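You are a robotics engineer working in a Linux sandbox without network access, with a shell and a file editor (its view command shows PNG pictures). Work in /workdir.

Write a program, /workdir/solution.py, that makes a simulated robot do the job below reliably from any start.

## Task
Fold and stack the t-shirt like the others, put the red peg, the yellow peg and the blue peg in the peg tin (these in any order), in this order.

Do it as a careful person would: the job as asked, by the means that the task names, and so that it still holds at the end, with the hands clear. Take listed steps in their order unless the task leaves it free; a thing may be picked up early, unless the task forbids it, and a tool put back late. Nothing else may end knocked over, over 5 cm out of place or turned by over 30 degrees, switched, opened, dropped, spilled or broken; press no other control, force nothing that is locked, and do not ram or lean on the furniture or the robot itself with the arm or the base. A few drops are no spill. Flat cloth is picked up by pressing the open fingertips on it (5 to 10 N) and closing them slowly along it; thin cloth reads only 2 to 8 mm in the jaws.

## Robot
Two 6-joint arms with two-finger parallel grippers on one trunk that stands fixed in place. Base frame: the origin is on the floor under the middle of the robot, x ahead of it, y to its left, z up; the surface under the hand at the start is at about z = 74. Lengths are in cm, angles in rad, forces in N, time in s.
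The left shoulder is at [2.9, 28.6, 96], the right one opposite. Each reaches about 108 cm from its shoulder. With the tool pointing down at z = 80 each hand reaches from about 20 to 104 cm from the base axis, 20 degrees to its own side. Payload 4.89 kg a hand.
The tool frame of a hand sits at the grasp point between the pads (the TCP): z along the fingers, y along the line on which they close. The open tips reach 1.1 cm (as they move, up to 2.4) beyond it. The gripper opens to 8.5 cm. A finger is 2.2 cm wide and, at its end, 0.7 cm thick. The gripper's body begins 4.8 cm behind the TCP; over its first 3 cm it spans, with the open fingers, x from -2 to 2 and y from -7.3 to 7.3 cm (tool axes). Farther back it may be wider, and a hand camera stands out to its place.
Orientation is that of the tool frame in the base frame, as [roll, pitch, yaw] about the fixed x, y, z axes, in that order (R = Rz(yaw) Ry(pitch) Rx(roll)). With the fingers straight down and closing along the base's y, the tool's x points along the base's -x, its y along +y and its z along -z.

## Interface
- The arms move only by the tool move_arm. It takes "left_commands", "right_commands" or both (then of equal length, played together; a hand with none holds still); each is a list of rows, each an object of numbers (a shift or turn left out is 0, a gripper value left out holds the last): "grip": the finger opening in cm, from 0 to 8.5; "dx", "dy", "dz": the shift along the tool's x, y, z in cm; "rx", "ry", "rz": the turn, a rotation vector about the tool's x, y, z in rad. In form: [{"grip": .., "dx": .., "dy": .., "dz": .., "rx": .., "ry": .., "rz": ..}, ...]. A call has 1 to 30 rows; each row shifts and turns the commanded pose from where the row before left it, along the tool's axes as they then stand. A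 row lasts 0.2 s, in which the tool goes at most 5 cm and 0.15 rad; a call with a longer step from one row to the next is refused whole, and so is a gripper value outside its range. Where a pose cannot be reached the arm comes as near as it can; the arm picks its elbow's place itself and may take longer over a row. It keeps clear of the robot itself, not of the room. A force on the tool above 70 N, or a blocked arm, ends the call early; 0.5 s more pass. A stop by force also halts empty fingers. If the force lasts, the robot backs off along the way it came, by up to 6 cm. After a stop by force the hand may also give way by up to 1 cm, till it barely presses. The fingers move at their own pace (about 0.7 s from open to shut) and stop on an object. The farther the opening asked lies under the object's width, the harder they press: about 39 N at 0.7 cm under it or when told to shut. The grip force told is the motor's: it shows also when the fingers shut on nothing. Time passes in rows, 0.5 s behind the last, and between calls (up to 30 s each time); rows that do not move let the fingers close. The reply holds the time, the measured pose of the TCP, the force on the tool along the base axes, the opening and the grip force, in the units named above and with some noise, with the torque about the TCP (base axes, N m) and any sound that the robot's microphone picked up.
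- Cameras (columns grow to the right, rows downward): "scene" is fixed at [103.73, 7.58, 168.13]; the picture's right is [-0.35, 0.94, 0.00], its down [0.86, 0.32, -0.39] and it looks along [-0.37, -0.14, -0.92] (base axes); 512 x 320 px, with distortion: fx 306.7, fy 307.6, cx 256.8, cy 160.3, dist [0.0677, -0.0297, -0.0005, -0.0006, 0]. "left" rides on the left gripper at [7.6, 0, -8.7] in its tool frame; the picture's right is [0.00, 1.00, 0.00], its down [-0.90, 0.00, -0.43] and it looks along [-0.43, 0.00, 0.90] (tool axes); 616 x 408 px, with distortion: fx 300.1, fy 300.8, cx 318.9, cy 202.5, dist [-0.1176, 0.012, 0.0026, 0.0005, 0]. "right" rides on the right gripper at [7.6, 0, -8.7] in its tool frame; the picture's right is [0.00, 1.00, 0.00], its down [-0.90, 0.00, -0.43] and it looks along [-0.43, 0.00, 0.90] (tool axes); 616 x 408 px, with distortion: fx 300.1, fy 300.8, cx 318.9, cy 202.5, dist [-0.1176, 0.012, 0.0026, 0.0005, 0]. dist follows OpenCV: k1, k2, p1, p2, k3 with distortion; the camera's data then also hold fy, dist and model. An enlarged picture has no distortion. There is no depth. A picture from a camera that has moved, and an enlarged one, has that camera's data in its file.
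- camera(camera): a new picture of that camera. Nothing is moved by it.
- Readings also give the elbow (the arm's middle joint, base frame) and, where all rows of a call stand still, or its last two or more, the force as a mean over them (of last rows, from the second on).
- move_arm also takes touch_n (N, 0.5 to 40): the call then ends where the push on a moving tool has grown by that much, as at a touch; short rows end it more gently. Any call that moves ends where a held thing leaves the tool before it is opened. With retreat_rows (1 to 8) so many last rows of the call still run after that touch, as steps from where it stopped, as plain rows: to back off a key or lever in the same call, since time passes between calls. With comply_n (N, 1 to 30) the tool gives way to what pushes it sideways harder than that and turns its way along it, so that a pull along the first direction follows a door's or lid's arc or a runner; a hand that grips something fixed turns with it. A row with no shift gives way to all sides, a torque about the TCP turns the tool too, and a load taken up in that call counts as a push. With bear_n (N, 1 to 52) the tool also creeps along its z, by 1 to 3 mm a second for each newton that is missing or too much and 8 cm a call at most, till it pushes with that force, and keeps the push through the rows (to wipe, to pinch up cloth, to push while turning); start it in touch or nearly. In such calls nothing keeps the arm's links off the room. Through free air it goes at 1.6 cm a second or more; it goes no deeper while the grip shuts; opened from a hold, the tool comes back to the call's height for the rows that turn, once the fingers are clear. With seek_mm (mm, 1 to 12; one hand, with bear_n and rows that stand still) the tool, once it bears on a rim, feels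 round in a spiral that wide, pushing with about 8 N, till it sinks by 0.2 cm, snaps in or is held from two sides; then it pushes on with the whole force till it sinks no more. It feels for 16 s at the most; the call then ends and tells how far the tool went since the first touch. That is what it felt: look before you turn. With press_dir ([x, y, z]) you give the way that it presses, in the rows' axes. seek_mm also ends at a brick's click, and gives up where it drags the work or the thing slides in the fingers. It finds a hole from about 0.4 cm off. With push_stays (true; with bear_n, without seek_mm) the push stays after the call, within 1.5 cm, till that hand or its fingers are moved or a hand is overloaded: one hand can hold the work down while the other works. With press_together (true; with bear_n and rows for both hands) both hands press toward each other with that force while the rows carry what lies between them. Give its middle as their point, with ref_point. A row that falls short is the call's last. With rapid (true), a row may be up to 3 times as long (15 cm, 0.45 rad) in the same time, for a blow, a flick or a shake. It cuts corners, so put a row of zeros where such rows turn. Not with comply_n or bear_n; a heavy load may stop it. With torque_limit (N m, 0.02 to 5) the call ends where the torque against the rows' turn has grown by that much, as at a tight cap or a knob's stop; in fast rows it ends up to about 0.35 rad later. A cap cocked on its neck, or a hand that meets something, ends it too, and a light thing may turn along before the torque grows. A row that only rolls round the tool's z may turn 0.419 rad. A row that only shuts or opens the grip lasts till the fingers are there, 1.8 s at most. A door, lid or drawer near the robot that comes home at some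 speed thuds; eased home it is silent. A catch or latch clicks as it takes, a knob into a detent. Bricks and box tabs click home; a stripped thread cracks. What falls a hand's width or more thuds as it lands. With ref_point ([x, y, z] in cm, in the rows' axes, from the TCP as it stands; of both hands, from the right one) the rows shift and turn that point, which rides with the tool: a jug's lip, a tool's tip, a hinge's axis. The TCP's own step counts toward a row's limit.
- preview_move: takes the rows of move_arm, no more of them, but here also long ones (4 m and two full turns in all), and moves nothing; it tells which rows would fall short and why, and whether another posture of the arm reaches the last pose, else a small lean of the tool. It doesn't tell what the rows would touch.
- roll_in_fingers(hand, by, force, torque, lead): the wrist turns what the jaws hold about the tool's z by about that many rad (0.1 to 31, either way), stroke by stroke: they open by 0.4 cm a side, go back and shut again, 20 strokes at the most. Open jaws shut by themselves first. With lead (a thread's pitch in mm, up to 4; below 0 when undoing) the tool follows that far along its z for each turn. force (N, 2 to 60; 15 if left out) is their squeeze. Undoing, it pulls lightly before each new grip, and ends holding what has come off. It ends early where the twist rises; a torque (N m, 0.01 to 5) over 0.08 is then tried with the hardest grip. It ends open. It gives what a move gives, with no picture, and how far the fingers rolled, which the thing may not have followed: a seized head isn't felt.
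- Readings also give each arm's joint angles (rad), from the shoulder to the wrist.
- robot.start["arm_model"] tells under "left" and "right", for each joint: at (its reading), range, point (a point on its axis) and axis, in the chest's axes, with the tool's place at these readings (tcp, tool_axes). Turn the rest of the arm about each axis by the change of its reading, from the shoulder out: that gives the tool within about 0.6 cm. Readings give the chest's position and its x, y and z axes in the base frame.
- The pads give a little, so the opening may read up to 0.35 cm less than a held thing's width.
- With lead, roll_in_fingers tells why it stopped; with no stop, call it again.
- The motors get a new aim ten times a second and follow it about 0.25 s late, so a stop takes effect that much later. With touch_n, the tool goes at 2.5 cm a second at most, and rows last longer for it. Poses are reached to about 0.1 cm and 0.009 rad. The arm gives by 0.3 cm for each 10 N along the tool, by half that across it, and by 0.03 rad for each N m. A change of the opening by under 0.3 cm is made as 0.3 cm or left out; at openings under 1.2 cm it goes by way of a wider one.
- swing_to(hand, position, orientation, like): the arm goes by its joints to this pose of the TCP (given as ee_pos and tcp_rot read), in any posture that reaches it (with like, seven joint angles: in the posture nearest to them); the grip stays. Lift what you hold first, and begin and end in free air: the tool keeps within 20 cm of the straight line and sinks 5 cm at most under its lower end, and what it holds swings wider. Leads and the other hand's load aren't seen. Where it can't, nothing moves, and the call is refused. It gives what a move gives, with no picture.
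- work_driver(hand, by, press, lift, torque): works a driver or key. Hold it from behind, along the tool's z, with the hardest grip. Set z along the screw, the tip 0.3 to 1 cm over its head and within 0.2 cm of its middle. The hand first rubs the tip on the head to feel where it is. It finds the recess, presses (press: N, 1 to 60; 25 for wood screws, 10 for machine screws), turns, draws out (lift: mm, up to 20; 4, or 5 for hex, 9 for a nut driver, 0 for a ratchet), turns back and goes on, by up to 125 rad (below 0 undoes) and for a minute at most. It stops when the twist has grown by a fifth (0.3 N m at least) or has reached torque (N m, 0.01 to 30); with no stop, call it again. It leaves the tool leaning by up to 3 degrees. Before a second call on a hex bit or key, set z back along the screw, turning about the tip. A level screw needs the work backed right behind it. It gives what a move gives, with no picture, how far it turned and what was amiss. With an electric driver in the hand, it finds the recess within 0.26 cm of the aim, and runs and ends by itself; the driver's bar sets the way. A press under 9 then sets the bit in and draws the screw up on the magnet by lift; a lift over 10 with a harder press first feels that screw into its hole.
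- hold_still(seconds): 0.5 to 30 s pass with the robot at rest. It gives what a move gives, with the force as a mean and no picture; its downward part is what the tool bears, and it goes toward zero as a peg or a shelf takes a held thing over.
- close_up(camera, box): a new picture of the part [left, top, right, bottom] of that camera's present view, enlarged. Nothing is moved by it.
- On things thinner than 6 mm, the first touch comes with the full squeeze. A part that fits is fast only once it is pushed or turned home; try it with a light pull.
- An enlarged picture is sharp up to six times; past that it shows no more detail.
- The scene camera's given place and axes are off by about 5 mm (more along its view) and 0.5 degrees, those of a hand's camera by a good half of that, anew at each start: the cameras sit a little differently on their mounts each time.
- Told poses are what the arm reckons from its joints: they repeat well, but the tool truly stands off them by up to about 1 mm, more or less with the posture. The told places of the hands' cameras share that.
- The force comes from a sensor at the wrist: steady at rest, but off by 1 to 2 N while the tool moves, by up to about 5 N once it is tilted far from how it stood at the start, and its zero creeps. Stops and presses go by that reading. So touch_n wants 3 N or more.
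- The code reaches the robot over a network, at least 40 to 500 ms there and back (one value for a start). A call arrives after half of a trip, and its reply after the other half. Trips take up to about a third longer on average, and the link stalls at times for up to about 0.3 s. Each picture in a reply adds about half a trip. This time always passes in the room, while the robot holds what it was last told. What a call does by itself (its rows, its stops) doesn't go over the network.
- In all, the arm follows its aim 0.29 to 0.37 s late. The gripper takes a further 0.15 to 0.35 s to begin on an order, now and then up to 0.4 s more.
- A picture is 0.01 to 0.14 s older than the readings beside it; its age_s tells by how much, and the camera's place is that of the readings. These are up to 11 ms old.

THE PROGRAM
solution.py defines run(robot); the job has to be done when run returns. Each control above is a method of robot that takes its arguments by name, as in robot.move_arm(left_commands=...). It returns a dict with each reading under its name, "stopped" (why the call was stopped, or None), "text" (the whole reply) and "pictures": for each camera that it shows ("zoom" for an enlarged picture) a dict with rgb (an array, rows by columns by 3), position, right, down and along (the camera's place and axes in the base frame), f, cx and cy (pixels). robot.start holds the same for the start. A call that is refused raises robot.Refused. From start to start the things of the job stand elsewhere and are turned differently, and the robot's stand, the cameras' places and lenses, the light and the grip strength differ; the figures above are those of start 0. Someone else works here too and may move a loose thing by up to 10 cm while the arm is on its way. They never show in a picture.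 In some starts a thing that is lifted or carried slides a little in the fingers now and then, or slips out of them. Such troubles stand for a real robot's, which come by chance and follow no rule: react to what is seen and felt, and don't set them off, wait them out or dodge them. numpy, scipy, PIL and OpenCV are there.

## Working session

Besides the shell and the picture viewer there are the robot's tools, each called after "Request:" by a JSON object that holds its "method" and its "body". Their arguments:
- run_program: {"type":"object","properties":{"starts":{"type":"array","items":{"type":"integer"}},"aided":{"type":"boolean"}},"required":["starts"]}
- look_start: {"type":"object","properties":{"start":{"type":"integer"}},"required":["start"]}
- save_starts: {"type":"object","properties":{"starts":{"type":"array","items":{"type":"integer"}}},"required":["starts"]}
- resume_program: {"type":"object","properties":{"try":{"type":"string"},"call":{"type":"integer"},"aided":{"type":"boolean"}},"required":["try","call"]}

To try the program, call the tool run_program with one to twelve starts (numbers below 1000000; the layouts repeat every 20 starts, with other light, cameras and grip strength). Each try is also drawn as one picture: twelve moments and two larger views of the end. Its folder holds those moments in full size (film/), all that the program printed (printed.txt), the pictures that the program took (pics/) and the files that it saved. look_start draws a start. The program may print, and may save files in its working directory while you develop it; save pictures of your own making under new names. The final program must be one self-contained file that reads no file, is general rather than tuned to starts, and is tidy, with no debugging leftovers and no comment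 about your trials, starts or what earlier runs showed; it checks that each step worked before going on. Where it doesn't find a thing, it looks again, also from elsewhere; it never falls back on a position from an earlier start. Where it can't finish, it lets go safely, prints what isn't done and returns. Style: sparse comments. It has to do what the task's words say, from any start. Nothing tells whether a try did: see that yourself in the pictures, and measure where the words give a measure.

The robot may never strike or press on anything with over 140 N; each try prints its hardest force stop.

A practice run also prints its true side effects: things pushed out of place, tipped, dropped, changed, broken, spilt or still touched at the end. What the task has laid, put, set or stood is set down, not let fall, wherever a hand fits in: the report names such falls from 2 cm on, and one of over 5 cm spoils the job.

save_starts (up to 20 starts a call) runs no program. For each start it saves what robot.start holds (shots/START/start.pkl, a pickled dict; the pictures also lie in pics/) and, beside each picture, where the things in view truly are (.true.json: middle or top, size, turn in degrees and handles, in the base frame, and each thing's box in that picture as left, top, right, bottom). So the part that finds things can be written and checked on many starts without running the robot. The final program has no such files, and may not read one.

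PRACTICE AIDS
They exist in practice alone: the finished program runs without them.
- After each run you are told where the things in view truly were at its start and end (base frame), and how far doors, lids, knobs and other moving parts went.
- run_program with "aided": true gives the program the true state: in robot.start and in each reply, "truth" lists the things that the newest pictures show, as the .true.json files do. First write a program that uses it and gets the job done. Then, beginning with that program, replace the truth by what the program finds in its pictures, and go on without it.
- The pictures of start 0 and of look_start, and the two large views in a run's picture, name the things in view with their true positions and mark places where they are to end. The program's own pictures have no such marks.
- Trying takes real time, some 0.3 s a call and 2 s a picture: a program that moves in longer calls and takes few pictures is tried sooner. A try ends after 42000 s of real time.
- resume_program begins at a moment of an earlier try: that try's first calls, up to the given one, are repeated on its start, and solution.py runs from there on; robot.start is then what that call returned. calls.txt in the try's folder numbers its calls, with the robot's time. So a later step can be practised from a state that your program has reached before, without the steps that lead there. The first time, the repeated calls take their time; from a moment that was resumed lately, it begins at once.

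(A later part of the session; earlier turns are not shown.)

```bash
cd /workdir; cat src/c_job.py
```

```text
# The job

STATIONS = ((46, -10), (68, -10), (57, 6), (57, -26), (78, -2), (38, -18))
PEG_OPENING = 3.8
PRESS = 7.0
FOLDED = np.array([22.3, 18.4])


def stack_path(pile, span, yaws):
    """The hands' way from where the folded shirt hangs over the pile's collar to where it lies."""
    length, drag, lean = FOLDED[0], P["drag"], P["stack_lean"]
    rows = ((length + drag - 1.5, length + 2, 0.0), (length + drag - 2.5, length - 2, 0.0),
            (drag + 3, 5.5, 0.7 * lean), (0, 2.3, lean))
    return [{h: leaning(h, pile.at(1.6 - length / 2 + along, SIDE[h] * span / 2), pile.top + height, yaws[h], tilt * pile.axis)
             for h in HANDS} for along, height, tilt in rows]


class Workplace:
    """The table and the rigid things on it."""

    def __init__(self, robot):
        self.arms = Arms(robot)
        self.views = []
        self.table = self.site = self.pile = self.heap = self.tin = self.tin_home = self.pile_home = None
        self.pegs = {}

    def rest(self, hand):
        return pose((48, 45 if hand == "left" else -56), 112, 0.0)

    def travel(self, poses, grip=OPEN, then=()):
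        """Takes hands to their poses by way of free air, and any other hand aside."""
        aim = self.arms.aim
        to = {h: poses[h] if h in poses else self.rest(h) for h in HANDS}
        legs = [{**to, "grip": grip, "step": 11}]
        low = [h for h in HANDS if aim[h][2] < TABLE + 10 and dist(aim[h][:2], to[h][:2]) > 4]
        if low:
            legs.insert(0, {**{h: raised(aim[h], TABLE + 12 - aim[h][2]) for h in low}, "step": 8})
        return self.arms.move(*legs, *then)

    def search(self, what, finder, fresh=True):
        """Runs finder on views of the whole table, from more and more places."""
        found = None if fresh or not self.views else finder(self.views)
        views = []
        for x, y in STATIONS:
            if found is not None:
                break
            self.travel({h: leaning(h, (x, y + 32 * SIDE[h]), 130, 0.0) for h in HANDS})
            views += [self.arms.look(h) for h in HANDS]
            if len(views) >= 4:
                self.views = views[-4:]
                found = finder(self.views)
        if found is None:
            raise GiveUp(f"{what} cannot be found")
        return found

    def peer(self, hand, xy, distance):
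        yaw = angle(outward(hand, xy))
        for lean in np.arange(0, 1.0, 0.05):
            p = backed(pose(xy, TABLE, yaw, lean * outward(hand, xy)), distance)
            if reaches(hand, p):
                break
        self.travel({hand: p}, then=[{hand: p}])
        return self.arms.look(hand)

    def whole(self, cell=0.25):
        return Grid(self.table.centre, np.array([self.table.length, self.table.width]) / 2, cell)

    def on_table(self, xy):
        return self.table.distance(xy) == 0

    def peg_in(self, grid, views, colour):
        def allowed(xy):
            return self.on_table(xy) and self.pile.distance(xy) > 2.5

        for some in [views] + [[v] for v in views if len(views) > 1]:
            peg = find_peg(grid, some, colour, allowed)
            if peg:
                return peg
        return None

    def tin_in(self, grid, views):
        return find_tin(grid, views, Box(self.table.centre, self.table.axis, 77, 117))

    def survey(self):
        near, left = self.search("the table", lambda v: find_table(Grid((65, -10), np.array([45, 85]), 0.5), v))
        self.near = near
        self.table = Box((near + 40, left - 60), (1, 0), 80, 120)
        self.pile = self.search("the pile", lambda v: find_pile(self.whole(), v, TABLE + 4), False)
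        shirt = self.search("the t-shirt", lambda v: Cloth.find(self.whole(), v, TABLE + 1.5), False)
        self.heap = Box.around(shirt.points)
        self.heap.top = TABLE + 9
        self.tin = self.search("the tin", lambda v: self.tin_in(self.whole(), v), False)
        for colour in PEGS:
            self.pegs[colour] = self.search(f"the {colour} peg", lambda v: self.peg_in(self.whole(), v, colour), False)
        self.feel_pile()
        corners = self.pile.corners()
        self.middle = max(0.0, corners[:, 1].max() + 27)
        self.far = min(near + 43, 90.0)
        self.site = [Box((self.far - 28, self.middle), (1, 0), 50, 54), Box((self.far - 21, self.middle), (1, 0), 50, 38)]
        if P["style"] == "tuck":
            self.site.append(Box((self.far, self.middle), (1, 0), 30, 36))
        shift = self.pile.local(self.dock(Box((self.far - 21, self.middle), (1, 0), 46, 26)).centre)
        self.site.append(Box(self.pile.at(*(shift / 2 + (-2, 2))), self.pile.axis, *(np.abs(shift) + FOLDED + 8)))
        note("dock shift", shift)
        note("survey", near, left, self.middle, self.pile, self.tin, self.heap.centre, self.pegs)

    def see_pile(self):
        def finder(grid, views):
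            return find_pile(grid, views, self.pile.top - 0.8)

        top = self.pile.top
        self.pile = self.pinpoint("the pile", "right", self.pile, finder, 32)
        self.pile.top = top

    def feel_pile(self):
        """Takes the pile's height from a light touch."""
        for _ in range(3):
            self.see_pile()
            p = leaning("right", self.pile.at(-4.0), TABLE + 1, 0.0)
            self.travel({"right": raised(p, 14)}, 0.0, [{"right": raised(p, 8)}])
            touched = not self.arms.move({"right": p, "step": 0.3}, touch_n=4)
            top = self.arms.measured("right")[2]
            self.arms.move({"right": raised(p, 14)})
            note("pile top", top, touched)
            if touched and top < TABLE + 8:
                self.pile.top = top
                return
        raise GiveUp("the pile's top cannot be felt")

    def dock(self, cloth):
        """The nearest place beside the cloth at which both hands can work over the pile."""
        pile = self.pile
        best = (np.inf, None)
        for back, across in itertools.product(np.arange(0, 48, 3.0), repeat=2):
            dock = Box(pile.at(-back, across), pile.axis, 24, 20)
            rim = np.linspace(dock.corners(), np.roll(dock.corners(), 1, 0), 5).reshape(-1, 2)
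            cost = back + across + 6 * (back * across > 0) + 3 * max(66 - dock.centre[0], 0)
            if cost < best[0] and self.table.distance(rim).max() == 0 and cloth.distance(rim).min() > 3.5:
                poses = {h: leaning(h, dock.at(14.5, 7.5 * SIDE[h]), pile.top + 25, angle(pile.axis) - SIDE[h] * math.pi / 2)
                         for h in HANDS}
                cost += 80 * max(0.25, *(np.linalg.norm(p[4:]) for p in poses.values()))
                if cost < best[0] and all(reaches(h, p) for h, p in poses.items()):
                    best = (cost, pile.moved(dock.centre))
        if best[1] is None:
            raise GiveUp("the pile cannot be brought within reach of both hands")
        return best[1]

    def draw_pile(self, cloth):
        """Draws the pile in under two fingertips."""
        self.see_pile()
        self.pile_home, goal = self.pile_home or self.pile, self.dock(cloth)
        note("dock", goal)
        for _ in range(3):
            shift = goal.centre - self.pile.centre
            if np.linalg.norm(shift) < 2.5:
                return
            p = level("right", self.pile.centre, self.pile.top + 0.5 - shortfall(8), closing("right", perp(self.pile.axis)), 0.6)
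            if p is None:
                break
            self.travel({"right": raised(p, 6)}, 8.0, [{"right": p, "step": 3}])
            self.arms.move({"right": p, "rows": 4}, {"right": shifted(p, shift + 0.5 * unit(shift)), "step": 1.8}, bear_n=9)
            self.arms.bearing("right", 9)
            self.arms.move({"right": raised(self.arms.aim["right"], 8), "grip": OPEN})
            self.pile = self.pile.moved(goal.centre)
            self.see_pile()
        raise GiveUp("the pile cannot be drawn in")

    def push_pile(self, way, half, by):
        """Pushes the lowest shirt by a side, with the fingers slanted to keep them off the top one."""
        p = pose(self.pile.centre - (half + 4.0) * way, TABLE + 1.2 - shortfall(OPEN), closing("right", perp(way)), 0.4 * way)
        end = shifted(p, (3.4 + by) * way)
        self.travel({"right": raised(p, 12)}, OPEN, [{"right": p, "step": 3}])
        self.arms.move({"right": shifted(p, 4.2 * way), "step": 1.2}, {"right": end, "step": 2}, {"right": end},
                       {"right": shifted(end, -2.5 * way)}, {"right": raised(shifted(end, -2.5 * way), 12)})
        self.pile = self.pile.moved(self.pile.centre + by * way)

    def return_pile(self):
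        home = self.pile_home
        for way, half in ((-perp(home.axis), 9.45), (home.axis, 11.45)):
            by = (home.centre - self.pile.centre) @ way
            if by > 1.5:
                self.push_pile(way, half, by)

    def pinpoint(self, what, hand, thing, finder, distance=24):
        """Looks at a thing from close by, following it if it has been moved."""
        for _ in range(4):
            view = self.peer(hand, thing.centre, distance)
            found = finder(Grid(thing.centre, 0.8 * distance, 0.2), [view])
            if found and dist(found.centre, thing.centre) < 3:
                note("pinpoint", what, found)
                return found
            thing = found or self.search(what, lambda v: finder(self.whole(), v))
        raise GiveUp(f"{what} cannot be made out")

    def pinpoint_tin(self, hand):
        self.tin = self.pinpoint("the tin", hand, self.tin, self.tin_in)

    def pinpoint_peg(self, hand, colour):
        self.pegs[colour] = self.pinpoint(f"the {colour} peg", hand, self.pegs[colour],
                                          lambda grid, views: self.peg_in(grid, views, colour))

    def handiest(self, *places):
        return min(HANDS, key=lambda h: max(dist(xy, shoulder(h)[:2]) for xy in places))

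    def lower(self, hand, p, height=3.0):
        """Feels its way down to a pose and tells by how much it fell short."""
        self.arms.move({hand: raised(p, height)})
        self.arms.move({hand: p, "step": 0.5}, touch_n=8)
        return self.arms.measured(hand)[2] - p[2]

    def take(self, hand, p, opening, height):
        self.travel({hand: raised(p, 13)}, opening)
        if self.lower(hand, p, height) > 0.7:
            self.arms.move({hand: raised(p, 13)})
            return False
        self.arms.move({hand: self.arms.aim[hand], "grip": 0.0})
        return True

    def let_go(self, hand, opening):
        p = self.arms.aim[hand]
        self.arms.move({hand: p, "grip": opening}, {hand: backed(p, 5), "step": 2.5}, {hand: raised(backed(p, 5), 8)})

    def obstacles(self):
        return [self.pile] + [self.heap] * bool(self.heap)

    def room(self, thing, others, margin):
        """Places on the table for a thing, and how much room it has at each."""
        places = Grid(self.table.centre, np.array([self.table.length, self.table.width]) / 2, 1.0).xy.reshape(-1, 2)
        rim = np.vstack([thing.corners(), (thing.corners() + np.roll(thing.corners(), 1, 0)) / 2]) - thing.centre
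        points = places[:, None] + rim
        room = (np.array([self.table.length, self.table.width]) / 2 - np.abs(self.table.local(points))).min((1, 2)) - 1
        for box in self.site:
            room = np.minimum(room, box.distance(points).min(1))
        for box in others + self.obstacles():
            room = np.minimum(room, box.distance(points).min(1) - margin)
        return places, room

    def in_site(self, thing):
        return min(box.distance(np.vstack([thing.corners(), thing.centre])).min() for box in self.site) < 0.01

    def tin_grip(self, hand, goal):
        """The poses that hold the tin by a wall where it stands and at goal."""
        tin, best = self.tin, (np.inf, None)
        turn = wrap(2 * (angle(goal.axis) - angle(tin.axis))) / 2
        goal = goal.moved(goal.centre, heading(angle(tin.axis) + turn))
        for side in ((1, 0), (-1, 0), (0, 1), (0, -1)):
            spot = np.array(side) * (TIN[:2] / 2 - 0.2)
            yaw = closing(hand, tin.at(*spot) - tin.centre, turn)
            for lean in sorted(np.arange(-0.7, 0.71, 0.1), key=abs):
                poses = [pose(box.at(*spot), TABLE + 2.2, y, lean * heading(y)) for box, y in ((tin, yaw), (goal, yaw + turn))]
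                if abs(lean) < best[0] and all(reaches(hand, raised(p, dz)) for p in poses for dz in (0, 13)):
                    best = (abs(lean), poses)
        return best[1]

    def move_tin(self, goal):
        hand = self.handiest(self.tin.centre, goal.centre)
        for _ in range(4):
            self.pinpoint_tin(hand)
            if dist(self.tin.centre, goal.centre) < 1.5 and abs(self.tin.axis @ goal.axis) > 0.97:
                return
            poses = self.tin_grip(hand, goal)
            if poses is None:
                break
            if self.take(hand, poses[0], 3.2, 4.0):
                self.arms.move(*({hand: raised(p, 4), "step": 3} for p in poses))
                self.lower(hand, poses[1], 1.5)
                self.let_go(hand, 3.2)
                self.tin = goal
        raise GiveUp("the tin cannot be moved")

    def park_tin(self):
        hand = self.handiest(self.tin.centre)
        self.tin_home = self.tin_home or self.tin
        places, room = self.room(self.tin, [p for p in self.pegs.values()], 2.0)
        strain = np.maximum(np.linalg.norm(places - shoulder(hand)[:2], axis=1) - 96, 0)
        cost = np.linalg.norm(places - self.tin.centre, axis=1) + 2 * strain - 6 * np.minimum(room, 2)
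        for i in np.argsort(np.where(room > 0.5, cost, np.inf))[:min(np.sum(room > 0.5), 60)]:
            if self.tin_grip(hand, self.tin.moved(places[i])):
                note("park tin", places[i], room[i])
                return self.move_tin(self.tin.moved(places[i]))
        raise GiveUp("there is no room for the tin")

    def carry_peg(self, hand, colour, goal, opening):
        """Sets a peg down at goal and tells whether it arrived in the fingers."""
        self.pinpoint_peg(hand, colour)
        peg = self.pegs[colour]
        start = level(hand, peg.centre, TABLE + 0.3, closing(hand, perp(peg.axis)), 0.2)
        end = level(hand, goal.centre, goal.top + 0.3, closing(hand, perp(goal.axis)), 0.3)
        if start is None or end is None:
            raise GiveUp(f"the {colour} peg is out of reach")
        if not self.take(hand, start, PEG_OPENING, 3.0):
            return False
        way = np.linspace(start, end, max(math.ceil(dist(start[:2], end[:2]) / 4), 2))
        below = [np.where(box.distance(way[:, :2]) < 9, box.top, TABLE + 1.6) for box in self.obstacles() + [self.tin]]
        way[:, 2] += np.max(below, axis=0) + 1.0 - TABLE
        held = 0.9 < self.arms.gap(hand) < 3.0 and self.arms.move(*({hand: p} for p in way))
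        if held:
            self.lower(hand, end, way[-1, 2] - end[2])
            self.pegs[colour] = goal
        self.let_go(hand, opening if held else PEG_OPENING)
        return held

    def park_peg(self, colour):
        for _ in range(4):
            peg = self.pegs[colour]
            others = [p for c, p in self.pegs.items() if c != colour] + [self.tin] + [self.tin_home] * bool(self.tin_home)
            places, room = self.room(peg.moved(peg.centre, (1, 0)), others, 2.5)
            costs = {}
            for h in HANDS:
                far = np.maximum(np.linalg.norm(places - shoulder(h)[:2], axis=1), dist(peg.centre, shoulder(h)[:2]))
                strain = np.maximum(far - 90, 0) + 8 * (h != self.handiest(self.tin.centre))
                costs[h] = 0.05 * np.linalg.norm(places - peg.centre, axis=1) + 0.5 * strain - np.minimum(room, 4)
                costs[h][room < 0.5] = np.inf
            hand = min(HANDS, key=lambda h: costs[h].min())
            i = np.argmin(costs[hand])
            note("park peg", colour, hand, places[i], room[i])
            if np.isinf(costs[hand][i]):
                break
            if self.carry_peg(hand, colour, peg.moved(places[i], (1, 0)), PEG_OPENING):
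                return
        raise GiveUp(f"the {colour} peg cannot be put aside")

    def clear_site(self):
        for _ in range(3):
            if self.in_site(self.tin):
                self.park_tin()
            strays = [colour for colour in PEGS if self.in_site(self.pegs[colour])]
            for colour in strays:
                self.park_peg(colour)
            if not strays:
                return
            for i, colour in enumerate(PEGS):
                self.pegs[colour] = self.search(f"the {colour} peg", lambda v: self.peg_in(self.whole(), v, colour), i == 0)

    def pegs_inside(self, hand):
        """Looks into the tin; gives the places of the pegs that lie in it."""
        self.pinpoint_tin(hand)
        view, grid = self.arms.look(hand), Grid(self.tin.centre, 9, 0.15)
        inner = Box(self.tin.centre, self.tin.axis, TIN[0] - 0.5, TIN[1] - 0.5).distance(grid.xy) == 0
        masks = {colour: grid.agreed([view], TABLE + 1.6, COLOURS[colour])[0] & inner for colour in PEGS}
        return {colour: grid.xy[m] for colour, m in masks.items() if m.sum() * grid.cell ** 2 > 3}

    def fill_tin(self):
        if self.tin_home:
            self.move_tin(self.tin_home)
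        for _ in range(9):
            inside = self.pegs_inside(self.handiest(self.tin.centre))
            note("inside", {c: p.mean(0) for c, p in inside.items()})
            todo = [colour for colour in PEGS if colour not in inside]
            if not todo:
                return
            colour = todo[0]
            hand = self.handiest(self.tin.centre, self.pegs[colour].centre)
            if max(dist(thing.centre, shoulder(hand)[:2]) for thing in (self.tin, self.pegs[colour])) > 101:
                halfway = self.pegs[colour].moved((self.near + 12, self.middle), (1, 0))
                self.carry_peg(self.handiest(self.pegs[colour].centre), colour, halfway, PEG_OPENING)
                continue
            taken = np.concatenate([self.tin.local(p)[:, 0] for p in inside.values()] + [[99.0]])
            slot = max((-3.1, 3.1, 0.0), key=lambda s: min(np.abs(taken - s).min(), 3.0))
            self.carry_peg(hand, colour, Box(self.tin.at(slot), perp(self.tin.axis), 8, 2.1, TABLE + 0.4), 2.8)
        raise GiveUp("not all pegs are in the tin")
```

```bash
cd /workdir; cat src/d_cloth.py
```

```text
X, Y = np.array([1.0, 0.0]), np.array([0.0, 1.0])
P = dict(style="flip", tip_gap=3.5, tip_in=1.8, hem_gap=3.0, hem_along=True, unpinch=True,
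         fold_gap=2.8, fold_in=0.3, fold_lean=0.5, fold_u=1.8, fold_deep=1.0,
         tuck_gap=3.2, tuck_drag=(3.0, 0.8), tuck_lean=0.7, tuck_high=14.5, stretch=0.4,
         pick_gap=4.5, pick_bite=2.8, stack_lean=0.8, drag=3.0, taut=3.5)


class Slipped(Exception):
    pass


class Laundry(Workplace):
    """The work on the t-shirt."""

    def see_shirt(self, at=None, spread=16.0):
        at = np.array([self.far - 22, self.middle]) if at is None else at
        views = []
        for _ in range(3):
            self.travel({h: leaning(h, at + (-5.0, spread * SIDE[h]), 125, 0.0) for h in HANDS})
            views += [self.arms.look(h) for h in HANDS]
            cloth = Cloth.find(Grid(at, np.array([42, 50]), 0.25), views)
            if cloth is None:
                at = self.search("the t-shirt", lambda v: Cloth.find(self.whole(), v)).centre
                views = []
            elif len(cloth.unseen) > 30:
                at = at + 12 * unit(cloth.unseen.mean(0) - at)
            else:
                break
        if cloth is None:
            raise GiveUp("the t-shirt cannot be made out")
        note("cloth", round(cloth.area), round(cloth.print_area, 1), cloth.centre, cloth=cloth)
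        return cloth

    def holding(self):
        return [h for h in HANDS if 0.06 < self.arms.gap(h) < 2.2]

    def carry(self, *legs, **options):
        if not self.arms.move(*legs, **options) and not options:
            raise Slipped

    def pinch(self, spots, gap, turn=0.0, follow=0.0, top=TABLE, tilts=None):
        """Pinches the cloth at a place for each hand, closing along the way given with it.
        With follow, the finger on that way's side stays where it is, so the cloth isn't pulled."""
        down = {h: level(h, xy, top + 0.7 - shortfall(gap), closing(h, way, turn), 0.6, (tilts or {}).get(h, 0.0))
                for h, (xy, way) in spots.items()}
        if any(p is None for p in down.values()):
            raise GiveUp("the t-shirt is out of reach")
        note("pinch", down)
        self.travel({h: raised(p, 7) for h, p in down.items()}, gap, [{**down, "step": 3.5}])
        shut = {h: p + np.r_[follow * gap / 2 * spots[h][1], 0, 0, 0, 0] for h, p in down.items()}
        self.arms.move({**down, "rows": 4}, {**shut, "grip": 0.0}, {**shut, "rows": 2 if follow else 1}, bear_n=PRESS)
        for h in spots:
            self.arms.bearing(h, PRESS)
        if any(h not in self.holding() for h in spots):
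            self.release(spots)
            raise Slipped

    def release(self, hands, opening=3.6):
        here = {h: self.arms.aim[h] for h in hands}
        clear = {h: backed(p, 4) for h, p in here.items()}
        self.arms.move({**here, "grip": opening}, clear,
                       {h: leaning(h, p[:2], p[2] + 9, p[3], 0.5 * p[4:]) for h, p in clear.items()})

    def trail(self, hand, length):
        """Lifts the shirt by what the hand holds and lays it out across the site; gives its two ends."""
        start = np.array([self.far - 9, self.middle + 23 * SIDE[hand]])
        end = np.array([self.far - 28, self.middle - 21 * SIDE[hand]])
        p = self.arms.aim[hand]
        yaw = closing(hand, perp(end - start))
        path = [leaning(hand, start + t * (end - start), TABLE + z, yaw)
                for t, z in ((0, length), (0.42, length - 15), (0.86, 4), (1, 1.2))]
        self.carry({hand: leaning(hand, p[:2], TABLE + 0.7 * length, p[3]), "step": 6}, {hand: path[0], "step": 6},
                   {hand: path[0], "rows": 2})
        self.carry(*({hand: p, "step": 5.5} for p in path[1:]))
        self.release([hand])
        return start, end

    def lay(self, left, right, gap, path, line=Y, hem=False):
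        """Lifts the shirt by two places and lays it down along a path of (x, y, height) for the hands' middle."""
        across = unit(left - right)
        turn = wrap(angle(line) - angle(across))
        along = hem and P["hem_along"]
        ways = {h: -SIDE[h] * across if along else perp(across) for h in HANDS}
        self.pinch({"left": (left, ways["left"]), "right": (right, ways["right"])}, gap, turn, follow=1.0 * along)
        span = dist(*(self.arms.aim[h][:2] for h in HANDS))
        yaws = {h: self.arms.aim[h][3] + turn for h in HANDS}
        yaws = {h: y + wrap(2 * (angle(perp(line) if along else line) - y)) / 2 for h, y in yaws.items()}

        def both(point, span, step=4.5):
            return {**{h: leaning(h, point[:2] + SIDE[h] * span / 2 * line, TABLE + point[2], yaws[h]) for h in HANDS},
                    "step": step}

        path = np.array(path, float)
        up = {h: leaning(h, p[:2], TABLE + 0.55 * path[0, 2], p[3]) for h, p in self.arms.aim.items()}
        self.carry({**up, "step": 6}, both(path[0], span, 6), {**both(path[0], span), "rows": 2})
        if not hem and span < 45:
            free = self.arms.move(both(path[0], 47, 0.5), touch_n=P["taut"])
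            if len(self.holding()) < 2:
                raise Slipped
            span = max(dist(*(self.arms.aim[h][:2] for h in HANDS)) - (0 if free else 1.5), span)
            note("span", span, free)
        self.carry(*(both(point, span, 4.2) for point in path[int(hem):]))
        if hem and P["unpinch"]:
            low = {h: raised(self.arms.aim[h], -0.6) for h in HANDS}
            ahead = np.r_[unit(path[-1, :2] - path[-2, :2])]
            wide = {h: shifted(p, gap / 2 * (SIDE[h] * line if along else ahead)) for h, p in low.items()}
            self.arms.move({**low, "rows": 3}, {**wide, "grip": gap + 0.3}, {**wide, "rows": 1}, bear_n=4)
            for h in HANDS:
                self.arms.bearing(h, 4)
            self.arms.move({h: raised(self.arms.aim[h], 12) for h in HANDS})
        else:
            self.release(HANDS)
        return [path[-1, :2] + SIDE[h] * span / 2 * line for h in HANDS]

    def lay_by_tips(self, a, b):
        a, b = sorted((tip - P["tip_in"] * way for tip, way in (a, b)), key=lambda xy: -xy[1])
        return self.lay(a, b, P["tip_gap"], [(self.far + 1, self.middle, 35), (self.far - 31, self.middle, 5),
                                             (self.far - 35, self.middle, 1.2)])

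    def hem_spots(self, hem):
        a, b, up = hem
        inward, aside = (1.5, 0.8 + P["hem_gap"] / 2) if P["hem_along"] else (0.8 + P["hem_gap"] / 2, 1.5)
        return a + aside * unit(b - a) + inward * up, b + aside * unit(a - b) + inward * up

    def lay_by_hem(self, left, right):
        """Draws the shirt in over the table's edge, so that it ends smooth with its collar near."""
        end, y = self.far - 1.5, self.middle
        path = [(end - 38, y, 44), (end - 47, y, 42), (end - 46, y, 31), (end - 6, y, 4), (end, y, 1.0)]
        if P["style"] == "tuck":
            end, top = self.near + 4.5, min(self.far + 13, 101)
            path = [(top, y, 43), (top - 1, y, 38), (top - 36, y, 4.5), (end, y, 1.0)]
        self.lay(left, right, P["hem_gap"], path, hem=True)

    def turn_over(self, left, right):
        """Lays the hem down end-on, so that the hands can change corners."""
        x, y = self.far - 19, self.middle
        far, near = self.lay(left, right, P["hem_gap"], [(x, y + 14, 42), (x, y + 8, 22), (x, y - 4, 5), (x, y - 10, 1.0)], -X, True)[::-1]
        cloth = self.see_shirt()
        hem = cloth.hem()
        if not hem:
            hem = cloth.extreme(X - Y, far, 4)[0], cloth.extreme(-X - Y, near, 4)[0], Y
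        self.lay_by_hem(*sorted(self.hem_spots(hem), key=lambda xy: -xy[0]))

    def put_down(self):
        """After a slip: lays out what one hand still holds and gives its ends, or else just lets go."""
        held = self.holding()
        note("put down", held)
        try:
            if len(held) == 1 and self.arms.aim[held[0]][2] > TABLE + 8:
                self.arms.move({OTHER[held[0]]: self.rest(OTHER[held[0]]), "step": 9})
                return self.trail(held[0], 52)
        except Slipped:
            held = self.holding()
        if held:
            self.arms.move({h: raised(self.arms.aim[h], min(TABLE + 4 - self.arms.aim[h][2], 0)) for h in held})
        self.release(HANDS)
        return None

    def spread(self):
        """Works the shirt out until it lies smooth on its face, collar near; gives its frame and outline."""
        stage, ends, at = 0, None, self.heap.centre if self.heap else None
        for _ in range(22):
            cloth, at, self.heap = self.see_shirt(at), None, None
            hem = cloth.hem()
            try:
                if hem and abs(unit(hem[0] - hem[1])[1]) > 0.35:
                    shirt, misfit, sleeve = cloth.fit_shirt(hem)
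                    note("fit", shirt, misfit, sleeve)
                    placed = dist(shirt.centre, (self.far, self.middle)) < 5 and shirt.axis[0] < -0.97
                    if P["style"] == "tuck":
                        if dist(shirt.centre, (self.near + 3, self.middle)) < 5 and shirt.axis[0] > 0.97 and misfit < 2.5:
                            return shirt, cloth
                        placed = False
                    if placed and cloth.print_area < 2 and misfit < 1.6 and sleeve > 35:
                        return shirt, cloth
                    spots = sorted(self.hem_spots(hem), key=lambda xy: -xy[1])
                    if placed and cloth.print_area > 5:
                        self.turn_over(*spots)
                    else:
                        self.lay_by_hem(*spots)
                    stage, ends = 0, None
                elif stage < 2:
                    tip, way = cloth.farthest(ends[1] if stage else cloth.centre)
                    hand = self.handiest(tip, (self.far - 9, self.middle - 23))
                    self.pinch({hand: (tip - P["tip_in"] * way, perp(way))}, P["tip_gap"])
                    stage, ends = stage + 1, self.trail(hand, 52 if stage else 46)
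                elif stage == 2:
                    first = cloth.extreme(ends[1] - ends[0], ends[1])
                    stage, ends = 3, self.lay_by_tips(first, cloth.farthest(first[0]))
                else:
                    tip = cloth.extreme(X)
                    end = max((cloth.extreme(SIDE[h] * Y, xy, 6) for h, xy in zip(HANDS, ends)),
                              key=lambda e: dist(e[0], tip[0]))
                    stage, ends = (stage + 1) % 7, self.lay_by_tips(tip, end)
            except Slipped:
                ends = self.put_down()
                stage = 2 if ends else 0
        raise GiveUp("the t-shirt cannot be spread out")

    def fold_over(self, edges, way, gap, inset, top, tilts):
        """Takes places on an edge, each given with a point of its fold line, over that line along way."""
        self.pinch({h: (xy + (inset + gap / 2) * way, way) for h, (xy, _) in edges.items()}, gap, follow=1.0, tilts=tilts)
        legs = []
        for t, rise in ((0.2, 0.36), (0.5, 0.66), (1.0, 0.86), (1.5, 0.62), (1.8, 0.3), (2.0, 0.0)):
            leg = {"step": 3.0}
            for h in HANDS:
                p = self.arms.aim[h]
                radius = (edges[h][1] - p[:2]) @ way
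                lean = p[4:] - P["fold_lean"] * t / 2 * way
                leg[h] = leaning(h, p[:2] + t * radius * way, TABLE + rise * radius + (0.4 + 0.3 * t) * top
                                 + 1.1 * abs(math.sin(p[4:] @ heading(p[3]))), p[3], lean)
            legs.append(leg)
        self.carry(*legs)
        note("peek")
        self.release(HANDS, 2.4)

    def fold_side(self, shirt, cloth, side, half):
        out = side * perp(shirt.axis)
        corner = cloth.extreme(out, shirt.at(P["fold_u"], 15 * side), 1.2)[0]
        corner = corner + (P["fold_u"] - shirt.local(corner)[0]) * shirt.axis
        sleeve = cloth.extreme(out, shirt.at(29, 24 * side), 6)[0]
        own = "left" if out[1] > 0 else "right"
        self.fold_over({OTHER[own]: (sleeve - 0.8 * out, shirt.at(0, half * side)),
                        own: (corner, shirt.at(0, (half - P["fold_deep"]) * side))}, -out,
                       P["fold_gap"], P["fold_in"], 1.2, {OTHER[own]: 0.15})

    def tuck_side(self, shirt, side, half, drag):
        out = side * perp(shirt.axis)
        near, far = sorted((shirt.at(u, side * half) for u in (1.9, 36.4)), key=lambda xy: xy[0])
        own = "left" if out[1] > 0 else "right"
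        self.pinch({OTHER[own]: (near, -out), own: (far, -out)}, P["tuck_gap"], follow=1.0)
        base = dict(self.arms.aim)
        apart = {own: unit(far - near), OTHER[own]: unit(near - far)}

        def leg(inward, z, t, stretch):
            return {**{h: leaning(h, base[h][:2] + (t * drag - inward) * out + stretch * P["stretch"] * apart[h], TABLE + z,
                                  base[h][3], base[h][4:] - t * P["tuck_lean"] * out) for h in HANDS}, "step": 3.0}

        high = P["tuck_high"]
        self.carry(leg(1.2, 4, 0, 0.5), leg(5.5, 9, 0, 1), leg(high - 3, high, 0, 1))
        note("peek")
        self.carry(leg(7.5, 9.5, 0.3, 1), leg(3.5, 5, 0.55, 1), leg(1, 2.6, 0.85, 0.8), leg(0, 1.5, 1, 0.5))
        note("peek")
        self.release(HANDS, 2.2)

    def fold(self, shirt, cloth):
        for i, side in enumerate((1, -1)):
            if P["style"] == "tuck":
                self.tuck_side(shirt, side, 9.4, P["tuck_drag"][i])
            else:
                self.fold_side(shirt, cloth, side, 9.2)
            cloth = self.see_shirt()
            local = shirt.local(cloth.points)
            rows = [local[np.abs(local[:, 0] - u) < 0.5, 1] for u in range(2, 38, 3)]
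            note("folded side", local.min(0), local.max(0), np.array([r.max() for r in rows]), np.array([r.min() for r in rows]))
            if i == 0 and P["style"] == "tuck":
                shirt = shirt.moved(shirt.at(0, 15 + np.median([r.min() for r in rows[1:6]])))
        strip = Box.around(cloth.points)
        strip.axis *= np.sign(strip.axis @ shirt.axis)
        note("strip", strip)
        note("peek", strip.centre, 28)
        if P["style"] == "tuck":
            return strip
        collar = strip.moved(strip.at(strip.length / 2))
        edges = {}
        for h in HANDS:
            spot = strip.at(-strip.length / 2, -SIDE[h] * (strip.width / 2 - 2.4))
            spot = spot + strip.axis * ((cloth.extreme(-strip.axis, spot, 1.5)[0] - spot) @ strip.axis)
            edges[h] = spot, collar.at(-FOLDED[0])
        self.fold_over(edges, strip.axis, 3.0, 0.4, 2.2, {h: 0.1 for h in HANDS})
        cloth = self.see_shirt()
        bundle = Box.around(cloth.points)
        bundle.axis *= np.sign(bundle.axis @ shirt.axis)
        note("bundle", bundle)
        note("peek", bundle.centre, 20)
        return bundle

    def see_stack(self):
        view = self.peer("right", self.pile.centre, 34)
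        cloth = Cloth.find(Grid(self.pile.centre, 28, 0.2), [view], self.pile.top + 1)
        if cloth:
            local = self.pile.local(cloth.points)
            note("stacked", local.min(0), local.max(0), Box.around(cloth.points), cloth=cloth)
        note("peek", self.pile.centre, 22)

    def stack(self, bundle):
        self.draw_pile(bundle)
        span, gap = min(bundle.width, 19.0) - 3.6, P["pick_gap"]
        if P["style"] == "tuck":
            gap, sign, along, back = 3.5, 1, bundle.length / 2 - FOLDED[0] - 0.4, 0.15
        else:
            sign, along, back = -1, P["pick_bite"] - gap / 2 - bundle.length / 2, 0.6
        turn = wrap(angle(self.pile.axis) - angle(sign * bundle.axis))
        self.pinch({h: (bundle.at(along, sign * SIDE[h] * span / 2), bundle.axis) for h in HANDS}, gap, turn, 1.0)
        base = dict(self.arms.aim)
        path = stack_path(self.pile, span + 0.5, {h: base[h][3] + turn for h in HANDS})
        self.carry({**{h: raised(p, 4) for h, p in base.items()}, "step": 2.5},
                   {**{h: pose(p[:2] + back * FOLDED[0] * bundle.axis, path[0][h][2], p[3]) for h, p in base.items()}, "step": 4},
                   {**path[0], "step": 3.5}, {**path[0], "rows": 3})
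        note("peek")
        self.carry(*({**p, "step": 3} for p in path[1:]))
        self.release(HANDS, 2.6)
        self.see_stack()
        self.return_pile()
        self.see_stack()

    def do_shirt(self):
        self.clear_site()
        for _ in range(3):
            try:
                return self.stack(self.fold(*self.spread()))
            except Slipped:
                self.put_down()
        raise GiveUp("the t-shirt keeps slipping")


def run(robot):
    job = Laundry(robot)
    try:
        job.survey()
        job.do_shirt()
        job.fill_tin()
    except GiveUp as reason:
        print("Not done:", reason)
    job.travel({})
```

```bash
cd /workdir; ls runs | tail -30; ls runs/013_start1 runs/013_start1/pics | head -120; cat dev/hook.py
```

```text
005_start5
005_start8
006_start10
006_start12
006_start16
006_start3
006_start5
006_start6
007_start10
007_start12
007_start16
007_start3
007_start5
007_start6
008_start0
008_start1
008_start18
008_start2
008_start8
008_start9
009_start9
010_start18
011_start8
012_start8
013_start1
013_start2
013_start3
013_start6
013_start8
013_start9
runs/013_start1:
calls.txt
film
film.png
log.txt
map01.png
map02.png
map03.png
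map04.png
map05.png
map06.png
map07.png
map08.png
map09.png
map10.png
map11.png
pics
printed.txt
solution.py

runs/013_start1/pics:
000_left.json
000_left.png
000_right.json
000_right.png
000_scene.json
000_scene.png
002_left.json
002_left.png
003_right.json
003_right.png
006_left.json
006_left.png
007_right.json
007_right.png
010_right.json
010_right.png
016_left.json
016_left.png
029_left.json
029_left.png
042_left.json
042_left.png
043_right.json
043_right.png
045_left.json
045_left.png
046_right.json
046_right.png
049_left.json
049_left.png
050_right.json
050_right.png
060_left.json
060_left.png
061_right.json
061_right.png
070_left.json
070_left.png
071_right.json
071_right.png
081_left.json
081_left.png
082_right.json
082_right.png
092_left.json
092_left.png
093_right.json
093_right.png
104_left.json
104_left.png
105_right.json
105_right.png
110_zoom.json
110_zoom.png
113_left.json
113_left.png
114_right.json
114_right.png
119_zoom.json
119_zoom.png
122_left.json
122_left.png
123_right.json
123_right.png
124_zoom.json
124_zoom.png
129_zoom.json
129_zoom.png
133_left.json
133_left.png
134_right.json
134_right.png
135_zoom.json
135_zoom.png
137_right.json
137_right.png
143_right.json
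143_right.png
147_zoom.json
147_zoom.png
152_right.json
152_right.png
153_zoom.json
153_zoom.png
160_right.json
160_right.png
161_zoom.json
161_zoom.png
163_left.json
163_left.png
164_left.json
164_left.png
166_left.json
166_left.png
178_left.json
178_left.png
179_left.json
179_left.png
181_left.json


import time as _time
import os as _os
np.set_printoptions(precision=1, suppress=True, linewidth=220)
_S = dict(robot=None, t0=_time.time(), n=0, last=_time.time(), pic=0, pile=None, green=None)
_STARTS = %STARTS%
_VARIANTS = %VARIANTS%
_STOP = %STOP%


def _fmt(a):
    if isinstance(a, Box):
        return "Box(%.1f,%.1f %.0fdeg %.1fx%.1f top %.1f)" % (*a.centre, math.degrees(angle(a.axis)), a.length, a.width, a.top)
    if isinstance(a, dict):
        return "{" + " ".join("%s:%s" % (k, _fmt(v)) for k, v in a.items()) + "}"
    if isinstance(a, (float, np.floating)):
        return "%.2f" % a
    if isinstance(a, np.ndarray) and a.shape == (6,):
        return "[%.1f %.1f %.1f|%.2f|%.2f %.2f]" % tuple(a)
    return str(a)


def note(*a, reply=None, cloth=None):
    if a[0] == "peek":
        if not P.get("peek", 1):
            return
        if "scene" not in _S:
            _S["scene"] = _S["robot"].start.get("pictures", {}).get("scene") or _S["robot"].camera(camera="scene")["pictures"]["scene"]
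        c = _S["scene"]
        tips = [tool_frame(p)[0] for p in _S["arms"].aim.values()]
        at = np.r_[a[1], 78.0] if len(a) > 1 else np.mean([t for h, t in zip(HANDS, tips) if _S["arms"].gap(h) < 7] or tips, axis=0)
        at[2] = (at[2] + 74) / 2
        q = camera_axes(c) @ (at - c["position"])
        w = min((a[2] if len(a) > 2 else 38) * c["f"] / q[2], 200)
        u, v = np.clip(q[0] / q[2] * c["f"] + c["cx"], w, 511 - w), np.clip(q[1] / q[2] * c["f"] + c["cy"], 0.75 * w, 319 - 0.75 * w)
        reply = _S["robot"].close_up(camera="scene", box=[int(u - w), int(v - 0.75 * w), int(u + w), int(v + 0.75 * w)])
    s = " ".join(map(_fmt, a))
    if reply is not None:
        _S["n"] += 1
        now = _time.time()
        _S["t"] = reply.get("clock", _S.get("t", 0))
        s = "  #%d t=%.1f r=%.0f %s" % (_S["n"], _S["t"], now - _S["last"], s)
        _S["last"] = now
        if a[0] == "move":
            for h, p in a[2].items():
                e = np.array(reply[h + "_ee_pos"]) - tool_frame(p)[0]
                s += " %s(e=%.1f g=%.2f F=%s)" % (h[0], np.linalg.norm(e), reply[h + "_finger_gap"], np.round(reply[h + "_ft_force"]).astype(int))
            if reply["stopped"]:
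                s += " STOP " + reply["stopped"][:90]
            for line in reply.get("text", "").splitlines():
                if any(w in line for w in ("short", "sound", "heard", "clear of")):
                    s += " TEXT " + line[:200]
        else:
            pile = ""
            for t in reply.get("truth") or []:
                if t["name"].startswith("green"):
                    g = " truth %s neck %s open %s top %s" % (t.get("own_corners"), t.get("neck"), t.get("lies_open"), t.get("top_z"))
                    if g != _S["green"]:
                        s += g
                    _S["green"] = g
                if t["name"].startswith("folded"):
                    pile += " %s %s %s/%s" % (t["name"].split()[1], t["centre"], t["yaw"] + 90, t["tilt"])
            if pile and pile != _S["pile"]:
                s += pile
                _S["pile"] = pile
    if cloth is not None:
        _S["pic"] += 1
        ims = []
        for (v, z), (rgb, seen) in list(cloth.grid.samples.items())[-2:]:
            im = np.clip(rgb[..., ::-1] * 260, 0, 255).astype(np.uint8)
            im[~seen] //= 3
            for q in cloth.grid.index(cloth.edge[::3]):
                cv2.circle(im, (int(round(q[1])), int(round(q[0]))), 0, (255, 0, 255), -1)
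            ims.append(im[::-1, ::-1])
        cv2.imwrite("map%02d.png" % _S["pic"], np.hstack(ims))
        s += " map%02d" % _S["pic"]
    with open("log.txt", "a") as f:
        f.write(s + "\n")
    if _STOP and reply is not None and (_S["t"] > _STOP[0] or _time.time() - _S["t0"] > _STOP[1]):
        raise SystemError("stop")


class _Resumed:
    def __init__(self, robot):
        self._r = robot
        rep = robot.hold_still(seconds=0.5)
        pics = {h: robot.camera(camera=h)["pictures"][h] for h in HANDS}
        self.start = {**rep, "pictures": pics}

    def __getattr__(self, n):
        return getattr(self._r, n)


_run = run
_init = Arms.__init__


def _arms(self, robot):
    _init(self, robot)
    _S["arms"] = self


Arms.__init__ = _arms


def run(robot):
    _S["robot"] = robot
    try:
        if "experiment" in globals():
            note("wall", _time.strftime("%H:%M:%S"))
            r = _Resumed(robot)
            note("clock", r.start["clock"])
            experiment(r)
            note("wall", _time.strftime("%H:%M:%S"))
            return
        here = np.r_[robot.start["left_ee_pos"], robot.start["right_ee_pos"]]
        k = int(np.argmin(np.linalg.norm(np.array(_STARTS) - here, axis=1)))
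        P.update(_VARIANTS.get(k, {}))
        note("layout", k, _VARIANTS.get(k, {}))
        _run(robot)
    except SystemError:
        print("stopped by dev limit")
    except Exception:
        import traceback
        note(traceback.format_exc())
        print(traceback.format_exc()[-150:])
```

```bash
cd /workdir; grep -v "^.*move " runs/013_start1/log.txt | cut -c1-260 | head -150; cat runs/013_start1/printed.txt | tail -30
```

```text
layout 1 {hem_along:False fold_deep:1.50 fold_gap:3.20 fold_in:-0.60 fold_lean:0.80}
  #2 t=2.5 r=2 look left truth [[79.1, -13.0, 74.1], [79.5, -7.1, 74.2], [78.0, -11.0, 76.3], [86.1, -13.5, 74.1]] neck [85.4, -7.2, 74.3] open 0.21 top 81.8
  #3 t=2.5 r=2 look right
  #5 t=5.7 r=2 look left
  #6 t=5.7 r=2 look right
tin score 0.43
  #8 t=21.2 r=2 look right blue [86.6, -49.6, 77.1] -20.0/0 yellow [87.2, -50.4, 75.0] -23.0/0
pinpoint the pile Box(86.4,-49.7 -20deg 21.7x17.9 top 77.2)
pile top 77.94 True
dock shift [-24.  12.]
survey 39.50 49.50 0.00 Box(86.4,-49.7 -20deg 21.7x17.9 top 77.9) Box(94.8,19.5 100deg 13.0x11.0 top 78.5) [ 81.8 -12.7] {red:Box(86.7,4.1 169deg 6.7x2.1 top 74.0) yellow:Box(57.8,7.7 71deg 6.6x2.1 top 74.0) blue:Box(83.2,37.0 -159deg 7.8x2.1 top 74.0)}
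park peg red left [69.5 32.5] 4.43
  #13 t=32.1 r=2 look left
pinpoint the red peg Box(86.4,3.8 170deg 7.8x2.1 top 74.0)
park peg yellow left [55.5 32.5] 4.45
  #23 t=50.2 r=1 look left
pinpoint the yellow peg Box(57.8,7.9 71deg 7.8x2.1 top 74.0)
  #33 t=68.5 r=2 look left
  #34 t=68.5 r=2 look right
  #36 t=70.3 r=1 look left
  #37 t=70.3 r=2 look right
  #39 t=73.0 r=2 look left
  #40 t=73.0 r=2 look right
cloth 296 0.00 [ 82.8 -12.9] map01
pinch {right:[82.3 -2.9 74.5|1.64|-0.00 0.00]}
  #47 t=91.8 r=2 look left truth [[71.0, -15.5, 74.2], [59.7, 0.3, 74.1], [56.3, 13.7, 74.1], [70.5, -1.3, 74.1]] neck [57.7, 15.8, 74.2] open 0.39 top 79.0
  #48 t=91.8 r=2 look right
cloth 555 0.00 [62.9  4.5] map02
pinch {right:[69.7 -14.2 74.5|-0.89|0.00 -0.00]}
  #55 t=113.8 r=2 look left truth [[53.3, 22.5, 74.2], [68.6, 4.1, 74.2], [71.4, -23.5, 74.1], [61.7, -2.7, 74.1]] neck [71.1, -8.7, 74.4] open 0.32 top 78.4
  #56 t=113.8 r=2 look right
cloth 452 0.00 [64.  -2.4] map03
pinch {left:[54.8 20.3 74.5|-1.19|0.00 -0.00] right:[71.7 -22.0 74.5|1.95|-0.00 0.00]}
  #63 t=134.5 r=2 look left truth [[47.3, 25.0, 74.3], [68.5, 5.1, 76.0], [47.6, -24.1, 75.1], [75.5, 12.9, 74.5]] neck [68.7, -11.8, 74.2] open 0.64 top 76.5
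  #64 t=134.5 r=2 look right
cloth 913 0.40 [59.5 -0. ] map04
pinch {left:[73.9 10.5 74.5|-2.21|-0.00 -0.00] right:[49.0 -22.9 74.5|0.93|0.00 0.00]}
span 47.00 True
  #72 t=154.1 r=2 look left truth [[76.1, 15.2, 75.0], [75.3, -16.1, 74.2], [48.1, -23.6, 74.4], [47.6, 25.0, 75.6]] neck [53.7, 0.7, 74.6] open 0.73 top 76.6
  #73 t=154.1 r=2 look right
cloth 1062 0.00 [59.8  0.4] map05
hem candidate [ 75.4 -15.7] [76.9 14.5] 30.30 0.20 0.09 0.52
fit Box(77.3,-1.4 174deg 0.0x0.0 top 74.0) 7.47 40.56
pinch {left:[74.5 13.1 74.5|-1.62|-0.00 -0.00] right:[73.2 -14.1 74.5|1.52|0.00 0.00]}
  #81 t=174.5 r=1 look left truth [[83.3, 16.3, 74.2], [81.8, -14.6, 74.2], [49.3, -20.2, 74.3], [50.6, 24.0, 74.9]] neck [42.5, 0.0, 74.2] open 0.93 top 77.0
  #82 t=174.5 r=1 look right
cloth 1377 0.00 [62.6  0.5] map06
hem candidate [ 82.4 -15.3] [83.7 15. ] 30.30 0.90 0.09 0.77
fit Box(83.2,-0.4 178deg 0.0x0.0 top 74.0) 1.05 60.00
pinch {left:[50.3 -19.6 74.7|-0.03|0.15 -0.00] right:[81.0 -14.5 74.5|-0.03|0.00 -0.00]}
  #86 t=183.4 r=6 peek truth [[83.4, 16.8, 74.2], [82.4, -3.4, 75.1], [49.7, 0.8, 75.0], [50.6, 24.0, 74.9]] neck [42.6, 0.0, 74.2] open 0.73 top 76.6
  #89 t=188.0 r=2 look left truth [[83.4, 17.0, 74.2], [82.7, -3.4, 75.9], [49.7, 1.1, 75.9], [50.6, 24.0, 74.9]] neck [42.6, 0.3, 74.2] open 0.71 top 76.4
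  #90 t=188.0 r=2 look right
cloth 1061 0.00 [63.   4.8] map07
folded side [ -1.7 -23.7] [41.6  8.9] [6.7 7.3 7.6 8.  8.3 8.4 8.5 8.6 8.6 8.7 8.8 8.9] [-16.3 -16.2 -16.2 -16.1 -16.  -15.9 -16.  -16.  -20.6 -22.  -23.7 -19.9]
pinch {right:[51.8 22.2 74.7|-0.03|0.15 -0.00] left:[81.8 14.9 74.5|-0.03|0.00 -0.00]}
  #94 t=197.5 r=6 peek truth [[82.7, 2.5, 75.0], [82.7, -3.5, 75.9], [49.6, 0.4, 74.8], [50.0, -0.6, 75.0]] neck [42.7, 0.2, 74.2] open 0.49 top 77.5
  #97 t=202.9 r=2 look left truth [[83.4, 1.4, 75.9], [82.6, -4.5, 75.9], [49.5, 0.0, 75.3], [50.2, -3.3, 77.1]] neck [42.7, -0.3, 74.2] open 0.5 top 77.7
  #98 t=202.9 r=2 look right
cloth 725 0.00 [63.3 -0.4] map08
folded side [-2.2 -8.2] [41.5  9.8] [8.  8.3 8.6 9.  9.  9.1 9.5 9.6 9.4 9.5 9.8 9.6] [-7.8 -8.  -8.2 -8.1 -8.  -8.1 -8.1 -8.  -7.9 -7.8 -8.  -7.9]
strip Box(63.5,-0.6 179deg 43.7x18.0 top 74.0)
  #99 t=202.9 r=2 peek [63.5 -0.6] 28
pinch {left:[83.4 5.5 74.6|-1.59|-0.00 -0.10] right:[82.1 -7.6 74.6|1.55|0.00 0.10]}
  #103 t=213.8 r=6 peek truth [[44.7, 1.6, 76.2], [44.1, -4.5, 76.4], [49.0, 0.1, 75.1], [48.6, -4.1, 74.8]] neck [42.2, -0.2, 74.2] open 0.26 top 78.0
  #106 t=218.6 r=2 look left truth [[44.5, 1.7, 74.6], [43.8, -4.0, 74.7], [49.0, 0.1, 75.2], [48.8, -4.2, 75.2]] neck [42.1, -0.3, 74.2] open 0.26 top 78.3
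  #107 t=218.6 r=2 look right
cloth 375 0.00 [52.6 -0.3] map09
bundle Box(52.1,-0.3 -180deg 22.2x18.0 top 74.0)
  #108 t=218.6 r=2 peek [52.1 -0.3] 20
  #110 t=221.3 r=1 look right
pinpoint the pile Box(86.4,-49.6 -20deg 21.7x18.0 top 77.1)
dock Box(66.2,-26.3 -20deg 21.7x18.0 top 77.9)
  #115 t=231.5 r=2 look right blue [66.2, -26.1, 77.1] -20.0/0 yellow [66.8, -27.0, 75.0] -23.0/0
pinpoint the pile Box(66.1,-26.2 -19deg 21.7x18.0 top 77.1)
pinch {left:[62.7 6.9 74.3|-1.57|0.00 -0.00] right:[62.7 -7.4 74.3|1.57|0.00 0.00]}
  #119 t=242.8 r=4 peek truth [[79.8, -27.6, 84.6], [76.2, -36.3, 84.7], [79.4, -30.5, 87.5], [78.1, -34.6, 87.8]] neck [82.3, -30.8, 81.7] open 0.1 top 104.0
  #123 t=251.5 r=2 look right truth [[72.7, -24.6, 78.8], [68.8, -33.9, 80.1], [70.8, -27.4, 79.8], [68.1, -31.1, 80.6]] neck [76.2, -29.3, 78.3] open 0.29 top 81.7
stacked [-11.3  -9.5] [11.8 10.3] Box(66.4,-26.1 163deg 22.8x19.8 top 74.0) map10
  #124 t=251.5 r=2 peek [ 66.1 -26.2] 22
  #130 t=268.6 r=2 look right truth [[93.0, -45.3, 78.7], [90.4, -55.0, 80.0], [91.5, -48.3, 79.7], [89.2, -52.3, 80.5]] neck [97.3, -49.6, 78.3] open 0.29 top 81.6 blue [86.5, -47.5, 77.1] -13.0/0 yellow [84.8, -47.3, 75.0] -13.0/0
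stacked [-12.7  -8.7] [11.5 12.7] Box(86.6,-47.5 169deg 22.7x19.8 top 74.0) map11
  #131 t=268.6 r=2 peek [ 86.4 -49.6] 22
  #133 t=271.1 r=2 look left
tin score 0.53
pinpoint the tin Box(94.5,19.1 100deg 13.0x11.0 top 78.5)
  #134 t=271.1 r=7 look left
inside {}
  #136 t=274.2 r=2 look left
pinpoint the red peg Box(69.6,32.3 -179deg 7.8x2.1 top 74.0)
  #146 t=292.5 r=2 look left
tin score 0.61
pinpoint the tin Box(94.8,18.9 100deg 13.0x11.0 top 78.5)
  #147 t=292.5 r=5 look left
inside {red:[95.3 15.6]}
  #149 t=295.5 r=1 look left
pinpoint the yellow peg Box(55.5,32.3 180deg 7.8x2.1 top 74.0)
  #159 t=313.8 r=2 look left
tin score 0.79
pinpoint the tin Box(94.5,19.1 100deg 13.0x11.0 top 78.5)
  #160 t=313.8 r=6 look left
inside {red:[95.4 15.6] yellow:[94.3 21.5]}
  #162 t=316.6 r=2 look left
pinpoint the blue peg Box(83.3,36.9 -158deg 7.9x2.1 top 74.0)
  #172 t=334.6 r=1 look left
tin score 0.79
pinpoint the tin Box(94.5,19.1 100deg 13.0x11.0 top 78.5)
  #173 t=334.6 r=4 look left
inside {red:[95.3 15.6] yellow:[94.4 21.8] blue:[94.7 18.7]}
```

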